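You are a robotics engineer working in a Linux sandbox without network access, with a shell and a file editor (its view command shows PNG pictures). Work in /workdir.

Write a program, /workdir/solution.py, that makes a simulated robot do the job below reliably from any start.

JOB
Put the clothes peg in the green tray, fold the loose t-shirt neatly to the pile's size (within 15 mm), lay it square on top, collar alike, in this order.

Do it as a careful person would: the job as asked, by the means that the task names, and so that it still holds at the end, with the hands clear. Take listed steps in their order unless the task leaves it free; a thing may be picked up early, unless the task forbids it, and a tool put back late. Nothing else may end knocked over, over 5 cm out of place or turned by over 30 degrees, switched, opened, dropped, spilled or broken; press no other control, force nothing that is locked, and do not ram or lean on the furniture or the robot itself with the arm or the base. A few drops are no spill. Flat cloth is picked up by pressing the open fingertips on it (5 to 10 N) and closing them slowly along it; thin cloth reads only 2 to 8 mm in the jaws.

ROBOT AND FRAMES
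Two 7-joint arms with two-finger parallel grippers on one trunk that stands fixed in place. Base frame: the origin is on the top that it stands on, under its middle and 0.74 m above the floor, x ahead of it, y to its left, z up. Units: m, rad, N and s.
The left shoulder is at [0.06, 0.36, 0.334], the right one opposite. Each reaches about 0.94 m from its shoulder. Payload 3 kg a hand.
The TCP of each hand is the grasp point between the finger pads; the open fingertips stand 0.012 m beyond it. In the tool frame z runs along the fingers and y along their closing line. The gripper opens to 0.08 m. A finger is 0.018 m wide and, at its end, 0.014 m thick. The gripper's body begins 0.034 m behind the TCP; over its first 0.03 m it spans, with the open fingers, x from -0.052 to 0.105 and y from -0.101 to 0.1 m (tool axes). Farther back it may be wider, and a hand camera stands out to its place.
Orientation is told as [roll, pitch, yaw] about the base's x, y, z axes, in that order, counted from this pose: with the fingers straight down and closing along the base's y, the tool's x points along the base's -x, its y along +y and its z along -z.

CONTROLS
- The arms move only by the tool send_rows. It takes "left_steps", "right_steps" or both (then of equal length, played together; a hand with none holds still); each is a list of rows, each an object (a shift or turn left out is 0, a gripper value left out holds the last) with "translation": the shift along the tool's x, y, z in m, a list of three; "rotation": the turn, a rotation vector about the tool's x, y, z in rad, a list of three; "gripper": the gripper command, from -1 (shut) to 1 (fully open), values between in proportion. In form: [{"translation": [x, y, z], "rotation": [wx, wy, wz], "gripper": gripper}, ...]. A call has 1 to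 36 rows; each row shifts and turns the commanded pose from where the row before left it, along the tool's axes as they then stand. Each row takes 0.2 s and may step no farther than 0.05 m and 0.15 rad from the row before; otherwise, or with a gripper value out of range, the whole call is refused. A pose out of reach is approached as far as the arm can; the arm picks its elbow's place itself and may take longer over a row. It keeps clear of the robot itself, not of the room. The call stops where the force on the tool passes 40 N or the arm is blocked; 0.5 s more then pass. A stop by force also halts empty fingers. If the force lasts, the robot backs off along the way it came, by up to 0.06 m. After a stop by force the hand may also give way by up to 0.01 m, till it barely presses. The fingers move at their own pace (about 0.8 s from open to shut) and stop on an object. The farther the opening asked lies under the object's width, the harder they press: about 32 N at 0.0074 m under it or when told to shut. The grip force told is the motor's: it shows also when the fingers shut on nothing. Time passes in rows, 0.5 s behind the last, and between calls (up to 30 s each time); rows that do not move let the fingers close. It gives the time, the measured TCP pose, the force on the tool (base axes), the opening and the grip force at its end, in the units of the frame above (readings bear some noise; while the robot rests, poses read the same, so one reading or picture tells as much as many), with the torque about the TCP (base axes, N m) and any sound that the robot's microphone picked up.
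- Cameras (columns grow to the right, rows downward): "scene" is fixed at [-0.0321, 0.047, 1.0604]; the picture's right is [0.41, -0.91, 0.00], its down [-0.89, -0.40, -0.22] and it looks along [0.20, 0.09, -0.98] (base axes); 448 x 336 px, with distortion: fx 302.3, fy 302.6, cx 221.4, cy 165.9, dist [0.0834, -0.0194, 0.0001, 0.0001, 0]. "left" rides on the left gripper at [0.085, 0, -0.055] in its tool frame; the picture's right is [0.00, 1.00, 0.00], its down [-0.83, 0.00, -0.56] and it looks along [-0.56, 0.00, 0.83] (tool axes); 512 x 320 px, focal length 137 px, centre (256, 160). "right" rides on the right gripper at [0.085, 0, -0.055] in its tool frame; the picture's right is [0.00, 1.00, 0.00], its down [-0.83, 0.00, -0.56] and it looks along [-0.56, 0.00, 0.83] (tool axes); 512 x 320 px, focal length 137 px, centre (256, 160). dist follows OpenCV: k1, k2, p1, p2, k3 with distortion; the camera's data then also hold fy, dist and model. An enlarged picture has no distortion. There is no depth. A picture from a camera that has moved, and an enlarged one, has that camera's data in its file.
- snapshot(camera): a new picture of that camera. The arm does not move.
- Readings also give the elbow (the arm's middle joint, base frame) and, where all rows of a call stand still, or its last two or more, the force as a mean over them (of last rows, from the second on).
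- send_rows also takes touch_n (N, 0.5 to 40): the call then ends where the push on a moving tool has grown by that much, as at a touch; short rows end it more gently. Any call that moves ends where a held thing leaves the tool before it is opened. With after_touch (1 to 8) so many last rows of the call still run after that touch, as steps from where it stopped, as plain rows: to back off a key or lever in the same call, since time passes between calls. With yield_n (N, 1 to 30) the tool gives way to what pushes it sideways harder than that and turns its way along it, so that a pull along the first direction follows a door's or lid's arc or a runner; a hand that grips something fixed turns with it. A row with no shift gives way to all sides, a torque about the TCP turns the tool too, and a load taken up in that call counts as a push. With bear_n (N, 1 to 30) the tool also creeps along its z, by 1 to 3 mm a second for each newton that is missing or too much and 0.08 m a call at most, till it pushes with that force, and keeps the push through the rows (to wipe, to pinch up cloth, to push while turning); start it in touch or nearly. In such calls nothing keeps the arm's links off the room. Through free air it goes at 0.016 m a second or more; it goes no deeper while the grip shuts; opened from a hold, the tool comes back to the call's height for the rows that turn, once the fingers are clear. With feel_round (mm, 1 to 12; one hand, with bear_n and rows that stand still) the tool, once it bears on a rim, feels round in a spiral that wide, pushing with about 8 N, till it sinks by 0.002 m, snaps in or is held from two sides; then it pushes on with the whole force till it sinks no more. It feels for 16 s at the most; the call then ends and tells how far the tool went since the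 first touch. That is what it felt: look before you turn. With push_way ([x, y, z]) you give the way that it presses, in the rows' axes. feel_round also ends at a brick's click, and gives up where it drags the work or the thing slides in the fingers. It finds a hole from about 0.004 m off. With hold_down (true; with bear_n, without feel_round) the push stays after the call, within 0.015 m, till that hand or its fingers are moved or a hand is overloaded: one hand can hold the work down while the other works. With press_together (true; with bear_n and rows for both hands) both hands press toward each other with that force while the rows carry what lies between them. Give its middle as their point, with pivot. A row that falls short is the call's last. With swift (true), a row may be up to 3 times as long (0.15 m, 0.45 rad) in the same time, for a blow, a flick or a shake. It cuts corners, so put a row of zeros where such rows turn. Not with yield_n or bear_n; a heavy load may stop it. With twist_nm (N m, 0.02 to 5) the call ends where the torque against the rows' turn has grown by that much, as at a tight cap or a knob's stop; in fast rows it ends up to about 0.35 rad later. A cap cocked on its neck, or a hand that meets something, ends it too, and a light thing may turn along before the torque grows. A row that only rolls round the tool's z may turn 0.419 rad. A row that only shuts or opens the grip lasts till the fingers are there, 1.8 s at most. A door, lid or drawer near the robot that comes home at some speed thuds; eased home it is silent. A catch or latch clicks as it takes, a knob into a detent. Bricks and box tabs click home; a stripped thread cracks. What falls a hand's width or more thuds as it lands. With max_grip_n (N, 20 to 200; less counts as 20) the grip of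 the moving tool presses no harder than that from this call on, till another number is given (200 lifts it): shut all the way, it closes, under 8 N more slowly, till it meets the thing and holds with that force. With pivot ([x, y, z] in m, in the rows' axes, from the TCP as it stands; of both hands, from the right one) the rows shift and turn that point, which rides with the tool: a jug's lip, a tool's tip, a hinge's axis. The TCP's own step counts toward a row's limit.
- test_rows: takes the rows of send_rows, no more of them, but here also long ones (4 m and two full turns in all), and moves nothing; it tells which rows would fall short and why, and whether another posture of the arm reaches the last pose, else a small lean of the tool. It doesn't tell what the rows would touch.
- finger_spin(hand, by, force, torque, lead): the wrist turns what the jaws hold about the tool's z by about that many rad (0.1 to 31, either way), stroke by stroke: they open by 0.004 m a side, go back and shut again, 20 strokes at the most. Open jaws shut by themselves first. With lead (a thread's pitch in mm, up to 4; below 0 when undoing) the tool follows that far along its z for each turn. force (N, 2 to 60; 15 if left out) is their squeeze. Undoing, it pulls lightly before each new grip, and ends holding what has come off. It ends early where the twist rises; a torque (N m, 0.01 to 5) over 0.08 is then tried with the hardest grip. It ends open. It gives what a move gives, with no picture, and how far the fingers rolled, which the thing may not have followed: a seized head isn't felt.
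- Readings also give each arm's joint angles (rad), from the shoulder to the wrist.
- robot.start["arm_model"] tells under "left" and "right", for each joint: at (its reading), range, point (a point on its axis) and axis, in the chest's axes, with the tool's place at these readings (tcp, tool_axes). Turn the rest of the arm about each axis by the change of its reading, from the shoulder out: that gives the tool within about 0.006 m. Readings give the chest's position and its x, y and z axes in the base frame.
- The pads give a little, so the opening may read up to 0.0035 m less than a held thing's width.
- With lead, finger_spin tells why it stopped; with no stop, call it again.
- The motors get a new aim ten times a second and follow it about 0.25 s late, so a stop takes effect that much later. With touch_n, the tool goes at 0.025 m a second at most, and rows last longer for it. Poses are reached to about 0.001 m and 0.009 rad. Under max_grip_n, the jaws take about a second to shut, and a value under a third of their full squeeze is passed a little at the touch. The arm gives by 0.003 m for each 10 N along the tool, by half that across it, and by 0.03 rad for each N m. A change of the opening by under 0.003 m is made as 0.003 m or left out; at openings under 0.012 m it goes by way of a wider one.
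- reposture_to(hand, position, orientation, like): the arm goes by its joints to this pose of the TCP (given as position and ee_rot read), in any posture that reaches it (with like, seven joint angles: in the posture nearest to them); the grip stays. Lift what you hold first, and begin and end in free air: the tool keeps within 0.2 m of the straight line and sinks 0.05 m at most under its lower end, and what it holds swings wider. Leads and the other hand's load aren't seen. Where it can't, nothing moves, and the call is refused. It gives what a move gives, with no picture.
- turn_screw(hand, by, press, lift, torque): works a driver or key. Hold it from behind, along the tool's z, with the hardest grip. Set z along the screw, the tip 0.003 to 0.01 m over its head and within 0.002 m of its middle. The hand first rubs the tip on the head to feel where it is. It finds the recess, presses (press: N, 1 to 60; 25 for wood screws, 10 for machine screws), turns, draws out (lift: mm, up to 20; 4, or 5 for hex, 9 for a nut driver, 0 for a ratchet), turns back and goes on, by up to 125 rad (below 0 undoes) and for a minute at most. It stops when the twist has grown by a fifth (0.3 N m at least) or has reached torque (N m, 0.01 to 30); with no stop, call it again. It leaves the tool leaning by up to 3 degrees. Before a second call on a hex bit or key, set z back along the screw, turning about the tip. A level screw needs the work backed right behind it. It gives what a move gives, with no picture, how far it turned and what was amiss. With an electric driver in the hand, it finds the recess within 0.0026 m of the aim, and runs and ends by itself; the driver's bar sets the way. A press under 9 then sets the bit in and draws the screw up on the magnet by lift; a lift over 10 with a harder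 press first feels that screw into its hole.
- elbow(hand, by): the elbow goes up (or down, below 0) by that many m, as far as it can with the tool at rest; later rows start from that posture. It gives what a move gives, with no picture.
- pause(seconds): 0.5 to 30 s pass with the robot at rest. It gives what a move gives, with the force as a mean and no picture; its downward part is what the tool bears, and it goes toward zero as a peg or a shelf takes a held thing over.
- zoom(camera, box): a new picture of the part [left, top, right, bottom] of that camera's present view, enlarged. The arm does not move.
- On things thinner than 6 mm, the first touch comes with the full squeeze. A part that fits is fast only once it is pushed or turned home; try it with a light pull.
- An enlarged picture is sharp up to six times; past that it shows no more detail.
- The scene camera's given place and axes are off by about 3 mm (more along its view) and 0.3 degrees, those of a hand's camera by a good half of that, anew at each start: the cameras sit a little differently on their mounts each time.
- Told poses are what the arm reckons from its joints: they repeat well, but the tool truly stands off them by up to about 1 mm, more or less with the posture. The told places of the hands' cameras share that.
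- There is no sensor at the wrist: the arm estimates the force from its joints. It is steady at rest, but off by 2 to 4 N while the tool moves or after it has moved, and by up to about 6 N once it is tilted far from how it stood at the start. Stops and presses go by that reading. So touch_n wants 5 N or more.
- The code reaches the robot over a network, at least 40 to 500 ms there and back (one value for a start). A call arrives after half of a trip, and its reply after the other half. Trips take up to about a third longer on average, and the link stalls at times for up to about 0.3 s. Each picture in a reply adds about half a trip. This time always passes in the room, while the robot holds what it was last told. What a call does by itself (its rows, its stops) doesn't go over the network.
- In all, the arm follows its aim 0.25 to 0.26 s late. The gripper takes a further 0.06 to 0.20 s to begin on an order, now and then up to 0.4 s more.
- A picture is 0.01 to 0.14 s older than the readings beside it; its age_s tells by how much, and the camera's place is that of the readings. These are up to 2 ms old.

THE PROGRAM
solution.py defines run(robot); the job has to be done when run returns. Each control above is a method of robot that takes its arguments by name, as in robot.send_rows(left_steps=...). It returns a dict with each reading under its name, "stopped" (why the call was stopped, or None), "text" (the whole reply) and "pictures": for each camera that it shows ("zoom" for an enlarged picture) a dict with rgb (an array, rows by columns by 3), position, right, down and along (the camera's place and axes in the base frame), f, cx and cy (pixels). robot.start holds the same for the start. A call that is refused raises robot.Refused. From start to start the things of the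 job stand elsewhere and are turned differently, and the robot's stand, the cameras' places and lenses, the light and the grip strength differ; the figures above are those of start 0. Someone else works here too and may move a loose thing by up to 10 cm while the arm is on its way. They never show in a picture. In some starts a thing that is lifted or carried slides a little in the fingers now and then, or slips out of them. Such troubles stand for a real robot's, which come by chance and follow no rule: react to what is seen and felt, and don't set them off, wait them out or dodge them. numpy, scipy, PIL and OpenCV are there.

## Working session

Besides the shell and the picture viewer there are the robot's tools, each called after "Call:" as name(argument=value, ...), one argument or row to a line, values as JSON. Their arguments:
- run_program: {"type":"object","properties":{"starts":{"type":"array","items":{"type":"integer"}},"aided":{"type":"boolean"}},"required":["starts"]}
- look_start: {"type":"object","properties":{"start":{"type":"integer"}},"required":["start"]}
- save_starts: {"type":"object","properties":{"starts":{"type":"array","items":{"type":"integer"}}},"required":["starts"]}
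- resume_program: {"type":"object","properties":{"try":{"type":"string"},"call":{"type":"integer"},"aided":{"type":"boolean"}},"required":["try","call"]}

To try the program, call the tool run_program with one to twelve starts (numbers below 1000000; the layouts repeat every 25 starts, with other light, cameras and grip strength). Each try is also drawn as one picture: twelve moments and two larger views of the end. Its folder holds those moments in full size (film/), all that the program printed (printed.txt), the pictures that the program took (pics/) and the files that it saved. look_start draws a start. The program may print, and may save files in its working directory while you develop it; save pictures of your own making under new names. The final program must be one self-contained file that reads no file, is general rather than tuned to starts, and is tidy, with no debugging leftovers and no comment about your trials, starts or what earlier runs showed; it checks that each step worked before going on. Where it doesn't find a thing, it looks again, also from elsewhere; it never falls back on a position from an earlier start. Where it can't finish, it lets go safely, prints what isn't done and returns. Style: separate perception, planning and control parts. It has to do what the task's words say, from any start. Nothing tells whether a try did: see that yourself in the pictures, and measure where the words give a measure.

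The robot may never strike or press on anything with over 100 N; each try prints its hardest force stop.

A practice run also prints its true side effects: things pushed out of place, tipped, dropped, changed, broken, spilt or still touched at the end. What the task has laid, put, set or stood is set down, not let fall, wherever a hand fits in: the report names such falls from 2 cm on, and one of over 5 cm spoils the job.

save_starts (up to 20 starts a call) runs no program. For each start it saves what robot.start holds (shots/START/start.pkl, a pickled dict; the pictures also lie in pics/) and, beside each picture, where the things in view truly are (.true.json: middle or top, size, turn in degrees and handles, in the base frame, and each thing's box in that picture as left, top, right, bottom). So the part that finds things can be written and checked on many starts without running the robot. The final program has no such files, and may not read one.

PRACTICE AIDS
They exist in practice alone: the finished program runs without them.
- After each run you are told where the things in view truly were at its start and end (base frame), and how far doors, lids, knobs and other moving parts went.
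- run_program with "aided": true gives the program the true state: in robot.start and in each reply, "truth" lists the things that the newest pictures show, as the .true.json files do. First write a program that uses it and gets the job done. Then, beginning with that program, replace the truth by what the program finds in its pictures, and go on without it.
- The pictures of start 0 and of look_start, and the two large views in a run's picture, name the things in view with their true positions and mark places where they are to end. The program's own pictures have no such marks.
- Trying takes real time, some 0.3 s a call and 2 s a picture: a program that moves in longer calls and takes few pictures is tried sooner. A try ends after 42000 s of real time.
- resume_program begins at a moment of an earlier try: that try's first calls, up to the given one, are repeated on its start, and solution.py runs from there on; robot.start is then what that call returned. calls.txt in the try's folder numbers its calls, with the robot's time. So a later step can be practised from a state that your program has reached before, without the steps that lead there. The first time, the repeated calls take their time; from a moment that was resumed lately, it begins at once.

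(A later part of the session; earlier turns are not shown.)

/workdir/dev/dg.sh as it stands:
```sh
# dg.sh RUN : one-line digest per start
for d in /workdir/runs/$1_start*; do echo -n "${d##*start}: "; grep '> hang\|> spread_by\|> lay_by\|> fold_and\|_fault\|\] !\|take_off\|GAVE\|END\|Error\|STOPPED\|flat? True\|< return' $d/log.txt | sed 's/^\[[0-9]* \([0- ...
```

Call:
run_program(
  starts=[400,403,404,406,408,413,414,415,416,421,422,424],
  aided=true,
)

```text
start 400: the program ran to its end; ended at 1322 s after 536 calls; force stops 0; side effects: stall pile was pushed out of place; picture: runs/067_start400/film.png
truly, at the start (base frame, m): clothes peg middle [0.101, -0.012, 0.007], turned -30.0 degrees; green tray top [0.377, 0.42, 0.004], turned 111.0 degrees; orange t-shirt middle [0.269, 0.153, 0.022], its own corners (two of the hem, then the upper outer ends) [[0.32, 0.132, 0.003], [0.262, 0.152, 0.002], [0.292, 0.219, 0.001], [0.214, 0.043, 0.002]], the middle of its top edge [0.212, 0.163, 0.002], 22% lying open; price sign middle [0.291, 0.657, 0.067], turned 45.0 degrees; green tray middle [0.377, 0.42, 0.014], turned 21.0 degrees; folded orange t-shirt middle [0.539, 0.228, 0.031], turned 42.0 degrees; folded orange t-shirt middle [0.54, 0.243, 0.01], turned 39.0 degrees
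truly, at the end (base frame, m): clothes peg middle [0.359, 0.443, 0.011], turned 30.0 degrees; green tray top [0.358, 0.445, 0.004], turned 120.0 degrees; orange t-shirt middle [0.353, 0.03, 0.007], its own corners (two of the hem, then the upper outer ends) [[0.345, -0.185, 0.003], [0.268, 0.025, 0.012], [0.612, 0.11, 0.005], [0.136, 0.111, 0.007]], the middle of its top edge [0.374, 0.214, 0.002], 66% lying open; folded orange t-shirt middle [0.642, 0.327, 0.031], turned 41.0 degrees; folded orange t-shirt middle [0.643, 0.342, 0.01], turned 39.0 degrees
CRASH

start 403: the program ran to its end; ended at 913 s after 432 calls; force stops 1, the hardest at 85 N; side effects: none; picture: runs/067_start403/film.png
truly, at the start (base frame, m): clothes peg middle [0.148, -0.014, 0.007], turned -112.0 degrees; green tray top [0.335, 0.396, 0.004], turned 141.0 degrees; orange t-shirt middle [0.225, 0.105, 0.022], its own corners (two of the hem, then the upper outer ends) [[0.276, 0.127, 0.003], [0.221, 0.099, 0.002], [0.193, 0.168, 0.001], [0.266, -0.011, 0.002]], the middle of its top edge [0.178, 0.071, 0.002], 22% lying open; green tray middle [0.335, 0.396, 0.014], turned 51.0 degrees; price sign middle [0.291, 0.657, 0.067], turned 45.0 degrees; folded orange t-shirt middle [0.569, 0.266, 0.031], turned 36.0 degrees; folded orange t-shirt middle [0.573, 0.283, 0.01], turned 33.0 degrees
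truly, at the end (base frame, m): clothes peg middle [0.33, 0.404, 0.011], turned -131.0 degrees; green tray top [0.328, 0.406, 0.004], turned 137.0 degrees; orange t-shirt middle [0.585, 0.248, 0.055], its own corners (two of the hem, then the upper outer ends) [[0.517, 0.3, 0.058], [0.551, 0.328, 0.053], [0.621, 0.278, 0.059], [0.537, 0.216, 0.05]], the middle of its top edge [0.516, 0.338, 0.043], 27% lying open; folded orange t-shirt middle [0.573, 0.254, 0.031], turned 38.0 degrees; folded orange t-shirt middle [0.577, 0.268, 0.01], turned 36.0 degrees

start 404: the program ran to its end; ended at 1141 s after 542 calls; force stops 1, the hardest at 40 N; side effects: none; picture: runs/067_start404/film.png
truly, at the start (base frame, m): clothes peg middle [0.284, -0.054, 0.007], turned -136.0 degrees; green tray top [0.638, -0.353, 0.004], turned 19.0 degrees; orange t-shirt middle [0.289, -0.348, 0.022], its own corners (two of the hem, then the upper outer ends) [[0.312, -0.398, 0.003], [0.283, -0.344, 0.002], [0.351, -0.315, 0.001], [0.174, -0.391, 0.002]], the middle of its top edge [0.254, -0.302, 0.002], 22% lying open; folded orange t-shirt middle [0.495, -0.619, 0.031], turned -49.0 degrees; folded orange t-shirt middle [0.51, -0.621, 0.01], turned -51.0 degrees; green tray middle [0.638, -0.353, 0.014], turned -71.0 degrees; price sign middle [0.833, -0.326, 0.067], turned -45.0 degrees
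truly, at the end (base frame, m): clothes peg middle [0.64, -0.338, 0.011], turned 85.0 degrees; green tray top [0.638, -0.353, 0.004], turned 19.0 degrees; orange t-shirt middle [0.49, -0.634, 0.054], its own corners (two of the hem, then the upper outer ends) [[0.51, -0.573, 0.051], [0.57, -0.613, 0.05], [0.552, -0.674, 0.05], [0.457, -0.586, 0.054]], the middle of its top edge [0.574, -0.548, 0.045], 28% lying open; folded orange t-shirt middle [0.497, -0.624, 0.031], turned -48.0 degrees; folded orange t-shirt middle [0.505, -0.627, 0.01], turned -53.0 degrees

start 406: the program ran to its end; ended at 563 s after 288 calls; force stops 3, the hardest at 54 N; side effects: none; picture: runs/067_start406/film.png
truly, at the start (base frame, m): clothes peg middle [0.134, -0.011, 0.007], turned -15.0 degrees; green tray top [0.353, 0.462, 0.004], turned 121.0 degrees; orange t-shirt middle [0.265, 0.078, 0.022], its own corners (two of the hem, then the upper outer ends) [[0.32, 0.083, 0.003], [0.259, 0.074, 0.002], [0.255, 0.147, 0.001], [0.268, -0.045, 0.002]], the middle of its top edge [0.21, 0.06, 0.002], 22% lying open; green tray middle [0.353, 0.462, 0.014], turned 31.0 degrees; price sign middle [0.291, 0.657, 0.067], turned 45.0 degrees; folded orange t-shirt middle [0.467, 0.229, 0.031], turned 48.0 degrees; folded orange t-shirt middle [0.462, 0.242, 0.01], turned 46.0 degrees
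truly, at the end (base frame, m): clothes peg middle [0.353, 0.46, 0.011], turned 7.0 degrees; green tray top [0.353, 0.462, 0.004], turned 121.0 degrees; orange t-shirt middle [0.471, 0.212, 0.055], its own corners (two of the hem, then the upper outer ends) [[0.409, 0.238, 0.053], [0.452, 0.316, 0.049], [0.512, 0.259, 0.051], [0.417, 0.171, 0.058]], the middle of its top edge [0.375, 0.282, 0.043], 30% lying open; folded orange t-shirt middle [0.463, 0.22, 0.031], turned 54.0 degrees; folded orange t-shirt middle [0.454, 0.226, 0.01], turned 52.0 degrees; green tray middle [0.353, 0.462, 0.014], turned 31.0 degrees

start 408: the program ran to its end; ended at 913 s after 427 calls; force stops 0; side effects: none; picture: runs/067_start408/film.png
truly, at the start (base frame, m): clothes peg middle [0.093, 0.199, 0.007], turned -95.0 degrees; green tray top [0.373, 0.457, 0.004], turned 166.0 degrees; orange t-shirt middle [0.373, 0.206, 0.022], its own corners (two of the hem, then the upper outer ends) [[0.427, 0.22, 0.003], [0.368, 0.201, 0.002], [0.352, 0.273, 0.001], [0.394, 0.085, 0.001]], the middle of its top edge [0.321, 0.18, 0.002], 22% lying open; green tray middle [0.373, 0.457, 0.014], turned 76.0 degrees; folded orange t-shirt middle [0.656, 0.36, 0.031], turned 60.0 degrees; folded orange t-shirt middle [0.646, 0.369, 0.01], turned 58.0 degrees; price sign middle [0.362, 0.727, 0.067], turned 45.0 degrees
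truly, at the end (base frame, m): clothes peg middle [0.377, 0.464, 0.011], turned -108.0 degrees; green tray top [0.387, 0.474, 0.004], turned 165.0 degrees; orange t-shirt middle [0.672, 0.347, 0.055], its own corners (two of the hem, then the upper outer ends) [[0.593, 0.357, 0.05], [0.618, 0.398, 0.052], [0.675, 0.388, 0.051], [0.63, 0.294, 0.051]], the middle of its top edge [0.572, 0.405, 0.043], 29% lying open; folded orange t-shirt middle [0.661, 0.352, 0.031], turned 65.0 degrees; folded orange t-shirt middle [0.653, 0.359, 0.01], turned 62.0 degrees

start 413: the program ran to its end; ended at 556 s after 282 calls; force stops 0; side effects: none; picture: runs/067_start413/film.png
truly, at the start (base frame, m): clothes peg middle [0.12, 0.08, 0.007], turned -98.0 degrees; green tray top [0.399, 0.535, 0.004], turned 166.0 degrees; orange t-shirt middle [0.35, 0.151, 0.022], its own corners (two of the hem, then the upper outer ends) [[0.403, 0.135, 0.003], [0.343, 0.149, 0.002], [0.367, 0.219, 0.001], [0.306, 0.036, 0.002]], the middle of its top edge [0.292, 0.155, 0.002], 22% lying open; green tray middle [0.399, 0.535, 0.014], turned 76.0 degrees; price sign middle [0.362, 0.727, 0.067], turned 45.0 degrees; folded orange t-shirt middle [0.661, 0.374, 0.031], turned 66.0 degrees; folded orange t-shirt middle [0.653, 0.384, 0.01], turned 63.0 degrees
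truly, at the end (base frame, m): clothes peg middle [0.399, 0.544, 0.011], turned -103.0 degrees; green tray top [0.399, 0.535, 0.004], turned 166.0 degrees; orange t-shirt middle [0.664, 0.37, 0.054], its own corners (two of the hem, then the upper outer ends) [[0.604, 0.386, 0.055], [0.61, 0.43, 0.051], [0.674, 0.432, 0.051], [0.622, 0.34, 0.05]], the middle of its top edge [0.547, 0.406, 0.041], 30% lying open; folded orange t-shirt middle [0.658, 0.37, 0.031], turned 70.0 degrees; folded orange t-shirt middle [0.653, 0.379, 0.01], turned 68.0 degrees

start 414: the program ran to its end; ended at 474 s after 214 calls; force stops 1, the hardest at 41 N; side effects: none; picture: runs/067_start414/film.png
truly, at the start (base frame, m): clothes peg middle [0.128, 0.138, 0.007], turned 176.0 degrees; green tray top [0.35, 0.49, 0.004], turned 132.0 degrees; orange t-shirt middle [0.34, 0.232, 0.022], its own corners (two of the hem, then the upper outer ends) [[0.391, 0.254, 0.003], [0.336, 0.226, 0.002], [0.308, 0.294, 0.001], [0.382, 0.116, 0.002]], the middle of its top edge [0.293, 0.197, 0.002], 22% lying open; green tray middle [0.35, 0.49, 0.014], turned 42.0 degrees; price sign middle [0.362, 0.727, 0.067], turned 45.0 degrees; folded orange t-shirt middle [0.666, 0.378, 0.031], turned 61.0 degrees; folded orange t-shirt middle [0.656, 0.387, 0.01], turned 59.0 degrees
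truly, at the end (base frame, m): clothes peg middle [0.354, 0.489, 0.011], turned -143.0 degrees; green tray top [0.35, 0.49, 0.004], turned 132.0 degrees; orange t-shirt middle [0.668, 0.364, 0.055], its own corners (two of the hem, then the upper outer ends) [[0.584, 0.361, 0.061], [0.624, 0.434, 0.053], [0.665, 0.414, 0.051], [0.634, 0.291, 0.053]], the middle of its top edge [0.558, 0.411, 0.043], 29% lying open; folded orange t-shirt middle [0.654, 0.381, 0.01], turned 64.0 degrees

start 415: the program ran to its end; ended at 713 s after 357 calls; force stops 0; side effects: none; picture: runs/067_start415/film.png
truly, at the start (base frame, m): clothes peg middle [0.102, -0.216, 0.007], turned 77.0 degrees; green tray top [0.606, -0.293, 0.004], turned 49.0 degrees; orange t-shirt middle [0.329, -0.349, 0.022], its own corners (two of the hem, then the upper outer ends) [[0.323, -0.404, 0.003], [0.326, -0.342, 0.002], [0.399, -0.353, 0.001], [0.208, -0.327, 0.002]], the middle of its top edge [0.323, -0.292, 0.002], 22% lying open; folded orange t-shirt middle [0.446, -0.625, 0.031], turned -40.0 degrees; folded orange t-shirt middle [0.458, -0.618, 0.01], turned -42.0 degrees; green tray middle [0.606, -0.293, 0.014], turned -41.0 degrees
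truly, at the end (base frame, m): clothes peg middle [0.606, -0.298, 0.011], turned 135.0 degrees; green tray top [0.606, -0.293, 0.004], turned 49.0 degrees; orange t-shirt middle [0.442, -0.641, 0.055], its own corners (two of the hem, then the upper outer ends) [[0.466, -0.553, 0.052], [0.516, -0.594, 0.051], [0.534, -0.651, 0.051], [0.419, -0.601, 0.052]], the middle of its top edge [0.491, -0.54, 0.043], 29% lying open; folded orange t-shirt middle [0.446, -0.635, 0.031], turned -31.0 degrees; folded orange t-shirt middle [0.452, -0.628, 0.01], turned -34.0 degrees

start 416: the program ran to its end; ended at 1550 s after 663 calls; force stops 0; side effects: stall pile was pushed out of place; stall pile is still touched; picture: runs/067_start416/film.png
truly, at the start (base frame, m): clothes peg middle [0.126, 0.032, 0.007], turned 113.0 degrees; green tray top [0.393, 0.509, 0.004], turned 130.0 degrees; orange t-shirt middle [0.379, 0.208, 0.022], its own corners (two of the hem, then the upper outer ends) [[0.434, 0.201, 0.003], [0.372, 0.205, 0.002], [0.383, 0.278, 0.001], [0.356, 0.087, 0.002]], the middle of its top edge [0.321, 0.202, 0.002], 22% lying open; green tray middle [0.393, 0.509, 0.014], turned 40.0 degrees; price sign middle [0.362, 0.727, 0.067], turned 45.0 degrees; folded orange t-shirt middle [0.608, 0.354, 0.031], turned 28.0 degrees; folded orange t-shirt middle [0.61, 0.365, 0.01], turned 25.0 degrees
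truly, at the end (base frame, m): clothes peg middle [0.388, 0.53, 0.011], turned -174.0 degrees; green tray top [0.387, 0.53, 0.004], turned 119.0 degrees; orange t-shirt middle [0.256, 0.019, 0.014], its own corners (two of the hem, then the upper outer ends) [[0.239, -0.056, 0.008], [0.203, -0.017, 0.01], [0.184, 0.052, 0.013], [0.324, -0.022, 0.012]], the middle of its top edge [0.212, -0.054, 0.025], 27% lying open; folded orange t-shirt middle [0.542, 0.306, 0.028], turned 68.0 degrees; folded orange t-shirt middle [0.535, 0.318, 0.01], turned 65.0 degrees; green tray middle [0.387, 0.53, 0.014], turned 29.0 degrees
CRASH

start 421: the program ran to its end; ended at 557 s after 295 calls; force stops 0; side effects: none; picture: runs/067_start421/film.png
truly, at the start (base frame, m): clothes peg middle [0.188, -0.034, 0.007], turned 89.0 degrees; green tray top [0.656, -0.362, 0.004], turned 31.0 degrees; orange t-shirt middle [0.36, -0.34, 0.022], its own corners (two of the hem, then the upper outer ends) [[0.337, -0.391, 0.003], [0.359, -0.333, 0.002], [0.426, -0.365, 0.001], [0.251, -0.283, 0.002]], the middle of its top edge [0.372, -0.284, 0.002], 22% lying open; folded orange t-shirt middle [0.475, -0.605, 0.031], turned -59.0 degrees; folded orange t-shirt middle [0.488, -0.608, 0.01], turned -61.0 degrees; green tray middle [0.656, -0.362, 0.014], turned -59.0 degrees; price sign middle [0.833, -0.326, 0.067], turned -45.0 degrees
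truly, at the end (base frame, m): clothes peg middle [0.662, -0.361, 0.011], turned -89.0 degrees; green tray top [0.656, -0.362, 0.004], turned 31.0 degrees; orange t-shirt middle [0.458, -0.612, 0.054], its own corners (two of the hem, then the upper outer ends) [[0.51, -0.556, 0.051], [0.532, -0.586, 0.05], [0.481, -0.618, 0.048], [0.394, -0.536, 0.061]], the middle of its top edge [0.566, -0.559, 0.043], 29% lying open; folded orange t-shirt middle [0.467, -0.611, 0.031], turned -61.0 degrees; folded orange t-shirt middle [0.475, -0.611, 0.01], turned -64.0 degrees

start 422: the program ran to its end; ended at 1493 s after 640 calls; force stops 0; side effects: stall tee is still touched; picture: runs/067_start422/film.png
truly, at the start (base frame, m): clothes peg middle [0.13, 0.09, 0.007], turned 160.0 degrees; green tray top [0.398, 0.443, 0.004], turned 119.0 degrees; orange t-shirt middle [0.367, 0.159, 0.022], its own corners (two of the hem, then the upper outer ends) [[0.417, 0.182, 0.003], [0.363, 0.154, 0.002], [0.334, 0.222, 0.001], [0.41, 0.044, 0.002]], the middle of its top edge [0.321, 0.125, 0.002], 22% lying open; price sign middle [0.362, 0.727, 0.067], turned 45.0 degrees; green tray middle [0.398, 0.443, 0.014], turned 29.0 degrees; folded orange t-shirt middle [0.659, 0.335, 0.031], turned 54.0 degrees; folded orange t-shirt middle [0.65, 0.345, 0.01], turned 51.0 degrees
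truly, at the end (base frame, m): clothes peg middle [0.396, 0.443, 0.011], turned -148.0 degrees; green tray top [0.398, 0.443, 0.004], turned 119.0 degrees; orange t-shirt middle [0.388, 0.098, 0.008], its own corners (two of the hem, then the upper outer ends) [[0.322, -0.083, 0.027], [0.297, 0.084, 0.025], [0.624, 0.23, 0.015], [0.169, 0.149, 0.013]], the middle of its top edge [0.392, 0.278, 0.002], 62% lying open; folded orange t-shirt middle [0.689, 0.362, 0.031], turned 53.0 degrees; folded orange t-shirt middle [0.679, 0.372, 0.01], turned 50.0 degrees; green tray middle [0.398, 0.443, 0.014], turned 29.0 degrees
CRASH

start 424: the program ran to its end; ended at 1452 s after 576 calls; force stops 0; side effects: stall tee is still touched; picture: runs/067_start424/film.png
truly, at the start (base frame, m): clothes peg middle [0.206, 0.084, 0.007], turned -26.0 degrees; green tray top [0.418, -0.244, 0.004], turned 43.0 degrees; orange t-shirt middle [0.16, -0.132, 0.022], its own corners (two of the hem, then the upper outer ends) [[0.152, -0.187, 0.003], [0.157, -0.126, 0.002], [0.23, -0.139, 0.001], [0.04, -0.106, 0.002]], the middle of its top edge [0.156, -0.075, 0.002], 22% lying open; price sign middle [0.657, -0.15, 0.067], turned -45.0 degrees; folded orange t-shirt middle [0.283, -0.438, 0.031], turned -47.0 degrees; folded orange t-shirt middle [0.297, -0.439, 0.01], turned -50.0 degrees; green tray middle [0.418, -0.244, 0.014], turned -47.0 degrees
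truly, at the end (base frame, m): clothes peg middle [0.605, -0.468, 0.011], turned -46.0 degrees; green tray top [0.606, -0.468, 0.004], turned 43.0 degrees; orange t-shirt middle [0.332, -0.039, 0.005], its own corners (two of the hem, then the upper outer ends) [[0.299, 0.234, 0.012], [0.543, 0.094, 0.001], [0.443, -0.201, 0.001], [0.137, -0.096, 0.017]], the middle of its top edge [0.25, -0.219, 0.004], 88% lying open; price sign middle [0.657, -0.15, 0.067], turned -45.0 degrees; folded orange t-shirt middle [0.292, -0.441, 0.01], turned -48.0 degrees; folded orange t-shirt middle [0.279, -0.443, 0.031], turned -45.0 degrees; green tray middle [0.606, -0.468, 0.014], turned -47.0 degrees
CRASH
```

```bash
cd /workdir/dev; export OMP_NUM_THREADS=1; sh dg.sh 067; python sz.py 067 | cut -c1-112
```

```text
400: 2m ROUND,h,!hang_and_spread there is no room for the ar,h,27m STOP held thing left the tool,!hang_and_spread what was carried did not ge,h,h,s,l,l,l,74m FLAT,st11,86m STOP held thing left the tool,pk18,! t-shirt was not folded across neatly,94m ROUND,h,!hang_and_spread there is no room for the ar,h,h,s,l,l,l,136m FLAT,st16,! sides were not folded in neatly,140m ROUND,h,    if time.time()-T0>60*CAP: raise TimeoutE,TimeoutError,
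403: 1m ROUND,h,l,18m FLAT,st13,! sides were not folded in neatly,24m ROUND,h,h,s,l,51m STOP  at 85 N ,!lay_by_hem the fingers did not get down to ,l,l,l,66m FLAT,st10,pk07,84m SF0.008,ret True,ret True,88m END,
404: 2m ROUND,h,s,l,l,26m FLAT,st06,pk06,44m SF0.017,ret True,51m ROUND,51m > take_off_pile ,58m < take_off_pile True,h,s,l,76m FLAT,st10,pk06,86m STOP  at 40 N ,92m SF0.007,ret True,ret True,100m END,
406: 1m ROUND,2m STOP  at 40 N ,h,l,l,24m FLAT,25m STOP  at 54 N ,st05,pk07,35m STOP  at 40 N ,42m SF0.007,ret True,ret True,45m END,
408: 1m ROUND,h,l,15m FLAT,st11,pk16,! t-shirt was not folded across neatly,24m ROUND,h,!hang_and_spread there is no room for the ar,h,h,h,s,l,l,80m FLAT,st09,pk11,98m SF0.007,ret True,ret True,101m END,
413: 1m ROUND,h,s,l,l,s,l,34m FLAT,st11,pk10,48m SF0.011,ret True,ret True,52m END,
414: 2m ROUND,h,l,14m STOP  at 41 N ,18m FLAT,st07,pk05,33m SF0.012,ret True,ret True,36m END,
415: 2m ROUND,h,s,l,l,s,l,36m FLAT,st04,pk06,57m SF0.012,ret True,ret True,63m END,
416: 2m ROUND,h,l,l,l,30m FLAT,st33,! sides were not folded in neatly,35m ROUND,h,s,45m STOP held thing left the tool,l,l,62m FLAT,st16,! sides were not folded in neatly,67m ROUND,h,h,l,l,l,s,l,l,116m FLAT,st17,! sides were not folded in neatly,120m ROUND,h,s,l,l,l,140m FLAT,st05,pk11,    if time.time()-T0>60*CAP: raise TimeoutE,TimeoutError,
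421: 1m ROUND,h,h,s,l,27m FLAT,st11,pk05,42m SF0.009,ret True,ret True,51m END,
422: 2m ROUND,h,l,17m FLAT,st12,pk12,! t-shirt was not folded across neatly,27m ROUND,h,!hang_and_spread what was carried did not ge,h,39m STOP held thing left the tool,!hang_and_spread what was carried did not ge,h,h,s,l,73m FLAT,st12,pk05,! fingers got no hold of the shirt,95m ROUND,h,h,s,s,h,s,l,l,138m FLAT,st14,! sides were not folded in neatly,141m ROUND,h,    if time.time()-T0>60*CAP: raise TimeoutE,TimeoutError,
424: 1m ROUND,h,!hang_and_spread there is no room for the ar,h,h,s,s,l,l,l,l,63m FLAT,st14,! sides were not folded in neatly,69m ROUND,h,h,!hang_and_spread there is no room for the ar,h,!hang_and_spread there is no room for the ar,h,h,s,l,l,l,l,l,l,145m FLAT,    if time.time()-T0>60*CAP: raise TimeoutE,TimeoutError,
400 strip W 188 w 172 177 187 180 177 neck 430 1 | pkg W 194 L 225 sq 9 neck 218 -25 turn 1 fold at 180
400 strip W 186 w 167 175 177 177 177 neck 435 -20
403 strip W 175 w 170 174 168 163 162 neck 432 0
403 strip W 178 w 167 177 176 171 166 neck 434 -3 | pkg W 180 L 232 sq 4 neck 229 10 turn -1 fold at 180
     403 STACK 233 182 lo -4 -5 hi 1 -11 pile 228 188
404 strip W 182 w 174 173 179 179 174 neck 421 -2 | pkg W 187 L 234 sq 3 neck 229 9 turn 1 fold at 168
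404 strip W 175 w 169 173 172 166 166 neck 431 0 | pkg W 179 L 234 sq 7 neck 234 1 turn -1 fold at 178
     404 STACK 243 205 lo -6 -4 hi 13 15 pile 224 187
     404 STACK 233 181 lo -5 1 hi 4 -4 pile 224 187
406 strip W 187 w 169 186 178 171 173 neck 431 5 | pkg W 194 L 230 sq 5 neck 228 -5 turn -0 fold at 172
     406 STACK 235 197 lo -6 -8 hi 1 -1 pile 228 189
408 strip W 176 w 167 175 174 168 167 neck 434 9 | pkg W 203 L 233 sq 5 neck 231 -12 turn 2 fold at 177
408 strip W 188 w 171 178 179 182 177 neck 434 -4 | pkg W 187 L 218 sq 4 neck 214 -16 turn -1 fold at 181
     408 STACK 226 192 lo -2 -2 hi -2 0 pile 227 190
413 strip W 176 w 168 173 173 171 168 neck 430 9 | pkg W 185 L 246 sq 4 neck 243 -9 turn 0 fold at 173
     413 STACK 238 194 lo -1 -2 hi 11 2 pile 226 190
414 strip W 180 w 172 179 178 174 171 neck 432 -9 | pkg W 185 L 237 sq 2 neck 233 -7 turn 1 fold at 179
     414 STACK 234 190 lo -2 5 hi 6 5 pile 227 189
415 strip W 182 w 173 180 180 174 177 neck 433 -4 | pkg W 183 L 238 sq 7 neck 233 -2 turn -1 fold at 182
     415 STACK 230 199 lo 0 2 hi 4 13 pile 225 188
416 strip W 213 w 172 178 178 179 204 neck 431 -17
416 strip W 193 w 182 187 182 181 192 neck 431 -4
416 strip W 194 w 175 186 188 193 188 neck 432 -4
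416 strip W 187 w 178 186 182 175 173 neck 431 -4 | pkg W 197 L 216 sq 3 neck 215 -3 turn 2 fold at 174
421 strip W 176 w 166 173 174 168 167 neck 435 -3 | pkg W 181 L 238 sq 5 neck 237 -7 turn -0 fold at 177
     421 STACK 237 198 lo -3 2 hi 8 10 pile 227 189
422 strip W 191 w 178 189 190 177 169 neck 431 5 | pkg W 199 L 235 sq 8 neck 231 -12 turn 2 fold at 176
422 strip W 184 w 181 183 181 173 166 neck 434 -4 | pkg W 187 L 227 sq 7 neck 225 5 turn 0 fold at 181
422 strip W 185 w 173 177 180 182 182 neck 436 -17
424 strip W 191 w 180 185 184 184 185 neck 436 3
```

```bash
cd /workdir; ls runs | tail -15; cat src/60_control.py
```

```text
064_start324
065_start322
066_start322
067_start400
067_start403
067_start404
067_start406
067_start408
067_start413
067_start414
067_start415
067_start416
067_start421
067_start422
067_start424


# ================================================================ control

CLEAR_HEIGHT, THIN_HOLD, FIRM_GRIP, DRAG_PRESS = 0.2, 0.0016, 12.0, 8.0


class Hands:
    """Moves the two arms; every move is rehearsed first and checked afterwards."""

    def __init__(self, robot, planner):
        self.robot, self.planner, self.reading = robot, planner, robot.start
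        self.told_shut = dict.fromkeys(HANDS, False)

    def call(self, control, **arguments):
        try:
            reply = getattr(self.robot, control)(**arguments)
        except self.robot.Refused as refusal:
            raise NoRoom(f"the robot refused {control}") from refusal
        if "left_position" in reply:
            self.reading = reply
        return reply

    def send(self, rows, **options):
        for hand in rows:
            if "gripper" in rows[hand][-1]:
                self.told_shut[hand] = rows[hand][-1]["gripper"] == -1
        return self.call("send_rows", **{hand + "_steps": rows[hand] for hand in rows}, **options)

    def joints(self, hands=HANDS):
        return {hand: np.array(self.reading[hand + "_joint angles"]) for hand in hands}

    def pose(self, hand):
        now = np.r_[self.reading[hand + "_position"], self.reading[hand + "_ee_rot"]]
        now[:3] += lean_shift(tool_axes(now[3:]))
        now[5] = self.planner.arms[hand].yaw_of(self.joints()[hand], now[5])
        return now

    def opening(self, hand):
        return self.reading[hand + "_gripper_width"]

    def force(self, hand):
        return np.array(self.reading[hand + "_force"])

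    def holds(self, hand):
        return self.told_shut[hand] and self.opening(hand) > 0.0007

    def play(self, paths, step=0.045, opening=None, **options):
        """Sends rows through the waypoints. Returns whether the hands got to the last one."""
        paths = {hand: np.vstack([self.pose(hand), path]) for hand, path in paths.items()}
        counts, rows = steps_needed(paths.values(), step, 0.105), {}
        grip = {} if opening is None else {"gripper": 2 * opening / FULL_OPENING - 1}
        tracks = {hand: cut(path, counts) for hand, path in paths.items()}
        for hand, track in tracks.items():
            axes = tool_axes(track[:, 3:])
            shifts = np.einsum("nji,nj->ni", axes[:-1], np.diff(track[:, :3] - lean_shift(axes), axis=0))
            turns = Rotation.from_matrix(axes[:-1].swapaxes(1, 2) @ axes[1:]).as_rotvec()
            rows[hand] = [{"translation": s.tolist(), "rotation": t.tolist(), **grip} for s, t in zip(shifts, turns)]
        for first in range(0, counts.sum(), 36):
            last = min(first + 36, counts.sum())
            reply = self.send({hand: rows[hand][first:last] for hand in rows}, **options)
            if reply["stopped"] or any(dist(self.pose(hand)[:3], tracks[hand][last, :3]) > 0.012 for hand in rows):
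                return False
        return True

    def move(self, paths, slack, least=-0.02, **options):
        """Like play, after bending the hands' angles so that the arms stay clear."""
        paths = {hand: [self.pose(hand), *path] for hand, path in paths.items()}
        route, spare = self.planner.route(self.joints(), paths, [RIGID, *slack])
        if spare < least:
            raise NoRoom("there is no room for the arms to make a move")
        return self.play({hand: path[1:] for hand, path in route.items()}, **options)

    def set_opening(self, hands, opening):
        self.send(dict.fromkeys(hands, [{"gripper": 2 * opening / FULL_OPENING - 1}]))

    def reposture(self, hand, posture):
        goal = self.planner.arms[hand].pose_at(posture)
        tcp = goal[:3] - lean_shift(tool_axes(goal[3:]))
        try:
            self.call("reposture_to", hand=hand, position=tcp.tolist(), orientation=wrap(goal[3:]).tolist(),
                      like=posture.tolist())
        except NoRoom:
            return False
        return np.abs(self.joints()[hand] - posture).max() < 0.5 and dist(self.pose(hand)[:3], goal[:3]) < 0.02

    def swing(self, hand, posture):
        """Takes one arm to a posture by its joints: at once, in two halves, or else by rows along that way."""
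        halfway = (self.joints()[hand] + posture) / 2
        if self.reposture(hand, posture) or all(self.reposture(hand, stop) for stop in (halfway, posture)):
            return True
        path = self.planner.swing_path(hand, self.joints()[hand], posture)
        track = cut(np.array([[self.pose(hand), *path]]), [2] * len(path))
        spare = self.planner.rehearse(self.joints(), {hand: track})[0]
        return (spare - np.minimum(spare[0] - 0.004, 0)).min() > -0.008 and self.play({hand: path})

    def go_to(self, goals):
        """Brings the arms into the given postures through free air; draws them back first where no way is free."""
        barred, leasts = [], [0.0, -0.004, -0.012, -0.02]
        while leasts and len(barred) < 16:
            swings = self.planner.transit(self.joints(), goals, barred, leasts[0])
            if swings is None:
                del leasts[0]
                for hand in goals:
                    self.draw_back(hand, max(self.pose(hand)[2], 0.28), 0.09)
                continue
            for hand, posture in swings:
                before = self.joints()
                if not self.swing(hand, posture):
                    barred.append((hand, before, posture))
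                    break
            else:
                return
        raise NoRoom("the arms found no free way")

    def draw_back(self, hand, height, wanted):
        path = self.planner.way_out(self.joints(), hand, self.pose(hand), height, wanted)
        path = path[dist(path, self.pose(hand)) > 0.005]
        if len(path):
            self.play({hand: path})

    def rise(self, hands=HANDS):
        for hand in hands:
            if self.pose(hand)[2] < CLEAR_HEIGHT - 0.03:
                self.draw_back(hand, CLEAR_HEIGHT, COMFORT)

    def picture(self, hand, spot, radius):
        """A sharp picture of a round part of the table from where the hand is."""
        wide = self.call("snapshot", camera=hand)["pictures"][hand]
        box = window(wide, spot, radius)
        return self.call("zoom", camera=hand, box=box)["pictures"]["zoom"] if box else wide

    def look(self, spot, radius, holder=None, highest=0.48):
        """Brings a free hand over a spot, the other one out of the way unless it is the holder, and takes a picture."""
        free = [hand for hand in HANDS if hand != holder]
        staying = self.joints([holder] if holder else [])
        hand, posture = self.planner.viewpoint(spot, min(0.03 + 1.45 * radius, highest), free, staying)
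        self.rise(free)
        self.go_to({**{other: self.planner.park(other, spot, posture[None]) for other in free if other != hand}, hand: posture})
        return self.picture(hand, spot, radius)

    def hover(self, route, idle):
        """Brings the hands to the first waypoints of a route and the idle arms to their postures."""
        self.rise(list(route) + [hand for hand in idle if not self.holds(hand)])
        free = {hand: posture for hand, posture in idle.items() if not self.holds(hand)}
        self.go_to({**free, **{hand: self.planner.arms[hand].posture(path[0]) for hand, path in route.items()}})
        for hand, path in route.items():
            path[:, 5] += 2 * math.pi * round((self.pose(hand)[5] - path[0, 5]) / (2 * math.pi))

    def descend(self, route, opening, **options):
        """Goes down from the start of a route to where it takes hold. Returns whether the hands got there."""
        return (self.play({hand: [path[1]] for hand, path in route.items()}, opening=opening)
                and self.play({hand: [path[2]] for hand, path in route.items()}, step=0.015, **options))

    def shut(self, sweeps, thickness=0.0):
        """Closes the fingers slowly while each hand goes that far along their line.

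        Returns the hands that hold nothing, or nothing of that thickness."""
        grips = np.linspace(2 * max(map(self.opening, sweeps)) / FULL_OPENING - 1, -1, 5)[1:]
        rows = {hand: [{"translation": [0, sweep / len(grips), 1e-4], "gripper": grip} for grip in grips] + [{"gripper": -1}]
                for hand, sweep in sweeps.items()}
        if self.send(rows)["stopped"] or any(self.reading[hand + "_grasp_force"] < FIRM_GRIP for hand in sweeps):
            self.set_opening(sweeps, 0)
        return [hand for hand in sweeps if not self.holds(hand) or self.opening(hand) < thickness]

    def pinch(self, route, move):
        """Presses the open fingertips on the cloth where a route takes hold and closes them along it.

        A hand that has caught too little tries again, a little farther in."""
        starts = {hand: move.pinch_start(path[2]) for hand, path in route.items()}
        if not self.descend({hand: [*path[:2], starts[hand][0]] for hand, path in route.items()}, BITE):
            raise Trouble("the fingers did not get down to the shirt")
        thin = self.shut({hand: sweep for hand, (_, sweep) in starts.items()}, max(move.thickness, THIN_HOLD))
        for again, thickness in ((1, THIN_HOLD), (2, 0.0)):
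            if thin:
                goals = {hand: starts[hand][0] + again * np.r_[0.004 * move.inward, -0.0005, 0, 0, 0] for hand in thin}
                self.set_opening(thin, 0.016)
                self.play({hand: [raised(self.pose(hand), goal[2] + 0.025)] for hand, goal in goals.items()})
                self.play({hand: [raised(goal, goal[2] + 0.025)] * 2 + [goal] for hand, goal in goals.items()}, 0.013, BITE)
                thin = self.shut({hand: starts[hand][1] for hand in thin}, thickness)
        if thin:
            raise Trouble("the fingers got no hold of the shirt")

    def carry(self, paths, step):
        if not self.play(paths, step=step) or not all(self.holds(hand) for hand in paths):
            raise Trouble("what was carried did not get to its place")

    def let_go(self, move, route):
        """Opens a little, slides the fingers off what they held and lifts them to the route's last waypoints."""
        self.set_opening(list(route), move.release)
        if move.wipe.any():
            self.play({hand: [path[-2]] for hand, path in route.items()}, step=0.015)
        self.play({hand: [*(self.pose(hand) + move.retreat), path[-1]] for hand, path in route.items()})

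    def take(self, moves, **choice):
        """Takes hold of the cloth for one of the moves. Returns that move and its route."""
        move, route, idle = self.planner.choose(moves, **choice)
        empty = {hand: path for hand, path in route.items() if not self.holds(hand)}
        self.hover(empty, idle)
        self.pinch(empty, move)
        return move, route

    def refit(self, move, route=None):
        """The route of a move whose hold has been taken, fitted to how the arms really stand."""
        paths, slack = move.in_full()
        paths = {hand: np.vstack([self.pose(hand), path[3:]]) for hand, path in (route or paths).items()}
        fits = []
        for freedom in (0.3, 0.5, 0.7) if route else (1.0, 1.0, 1.0):
            if all(spare < 0.002 for _, spare in fits):
                fits.append(self.planner.route(self.joints(), paths, freedom * np.array([RIGID, *slack[3:]])))
        route, spare = max(fits, key=lambda fit: fit[1])
        if spare < -0.02:
            raise NoRoom("there is no room for the arms to make a move")
        return {hand: path[1:] for hand, path in route.items()}

    def lay(self, move, route=None):
        """Goes on with a move whose hold has been taken, and lets go."""
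        route = self.refit(move, route)
        self.carry({hand: path[:-2 - move.landing] for hand, path in route.items()}, move.step)
        if move.landing:
            self.call("pause", seconds=0.5)
            self.carry({hand: path[-2 - move.landing:-2] for hand, path in route.items()}, move.step)
        self.let_go(move, route)

    def handle(self, moves, **choice):
        """Makes one of the moves with the cloth from taking hold to letting go. Returns that move."""
        move, route = self.take(moves, **choice)
        self.lay(move, route)
        return move

    def drag(self, route, idle, opening, load=0.0):
        """Bears down lightly with the open fingertips and slides what lies under them, which may bear a load that high."""
        self.hover(route, idle)
        (hand, path), = route.items()
        if self.play({hand: [path[1], raised(path[2], path[2, 2] + 0.012 + load)]}, step=0.03, opening=opening):
            self.play({hand: [path[2]]}, step=0.002, touch_n=5)
        now = self.pose(hand)
        down = -tool_axes(now[3:])[2]
        stops = [raised(stop, now[2]) for stop in path[3:-2]]
        self.play({hand: [now] * 3 + stops}, step=0.012, bear_n=DRAG_PRESS, push_way=down.tolist())
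        self.rise()

    def push(self, route, idle):
        """Lowers the open fingers beside a thing and slides it before them."""
        self.hover(route, idle)
        if self.descend(route, 0.065, touch_n=12):
            self.play({hand: path[3:-2] for hand, path in route.items()}, step=0.02)
        self.rise()

    def set_down(self, spot):
        """Lowers whatever the hands still hold, near a spot if it hangs high, then opens and lifts them."""
        high = [hand for hand in HANDS if self.holds(hand) and self.pose(hand)[2] > 0.06]
        for hand in HANDS:
            if hand not in high:
                self.set_opening([hand], 0.035)
                self.rise([hand])
        try:
            if len(high) == 1 and self.pose(high[0])[2] > 0.16:
                hand, now = high[0], self.pose(high[0])
                path = np.array([pose(spot, now[2], now[5]), pose(spot, 0.1, now[5])])
                self.go_to({OTHER[hand]: self.planner.park(OTHER[hand], spot, self.planner.arms[hand].easy_posture(path))})
                self.move({hand: path}, [ALOFT, ALOFT])
            if high:
                self.move({hand: [pose(self.pose(hand)[:2], self.planner.room.level(self.pose(hand)[:2]) + 0.035,
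                                       self.pose(hand)[5])] for hand in high}, [LEANING])
        except NoRoom:
            pass
        if high:
            self.set_opening(high, 0.035)
        self.rise()
```

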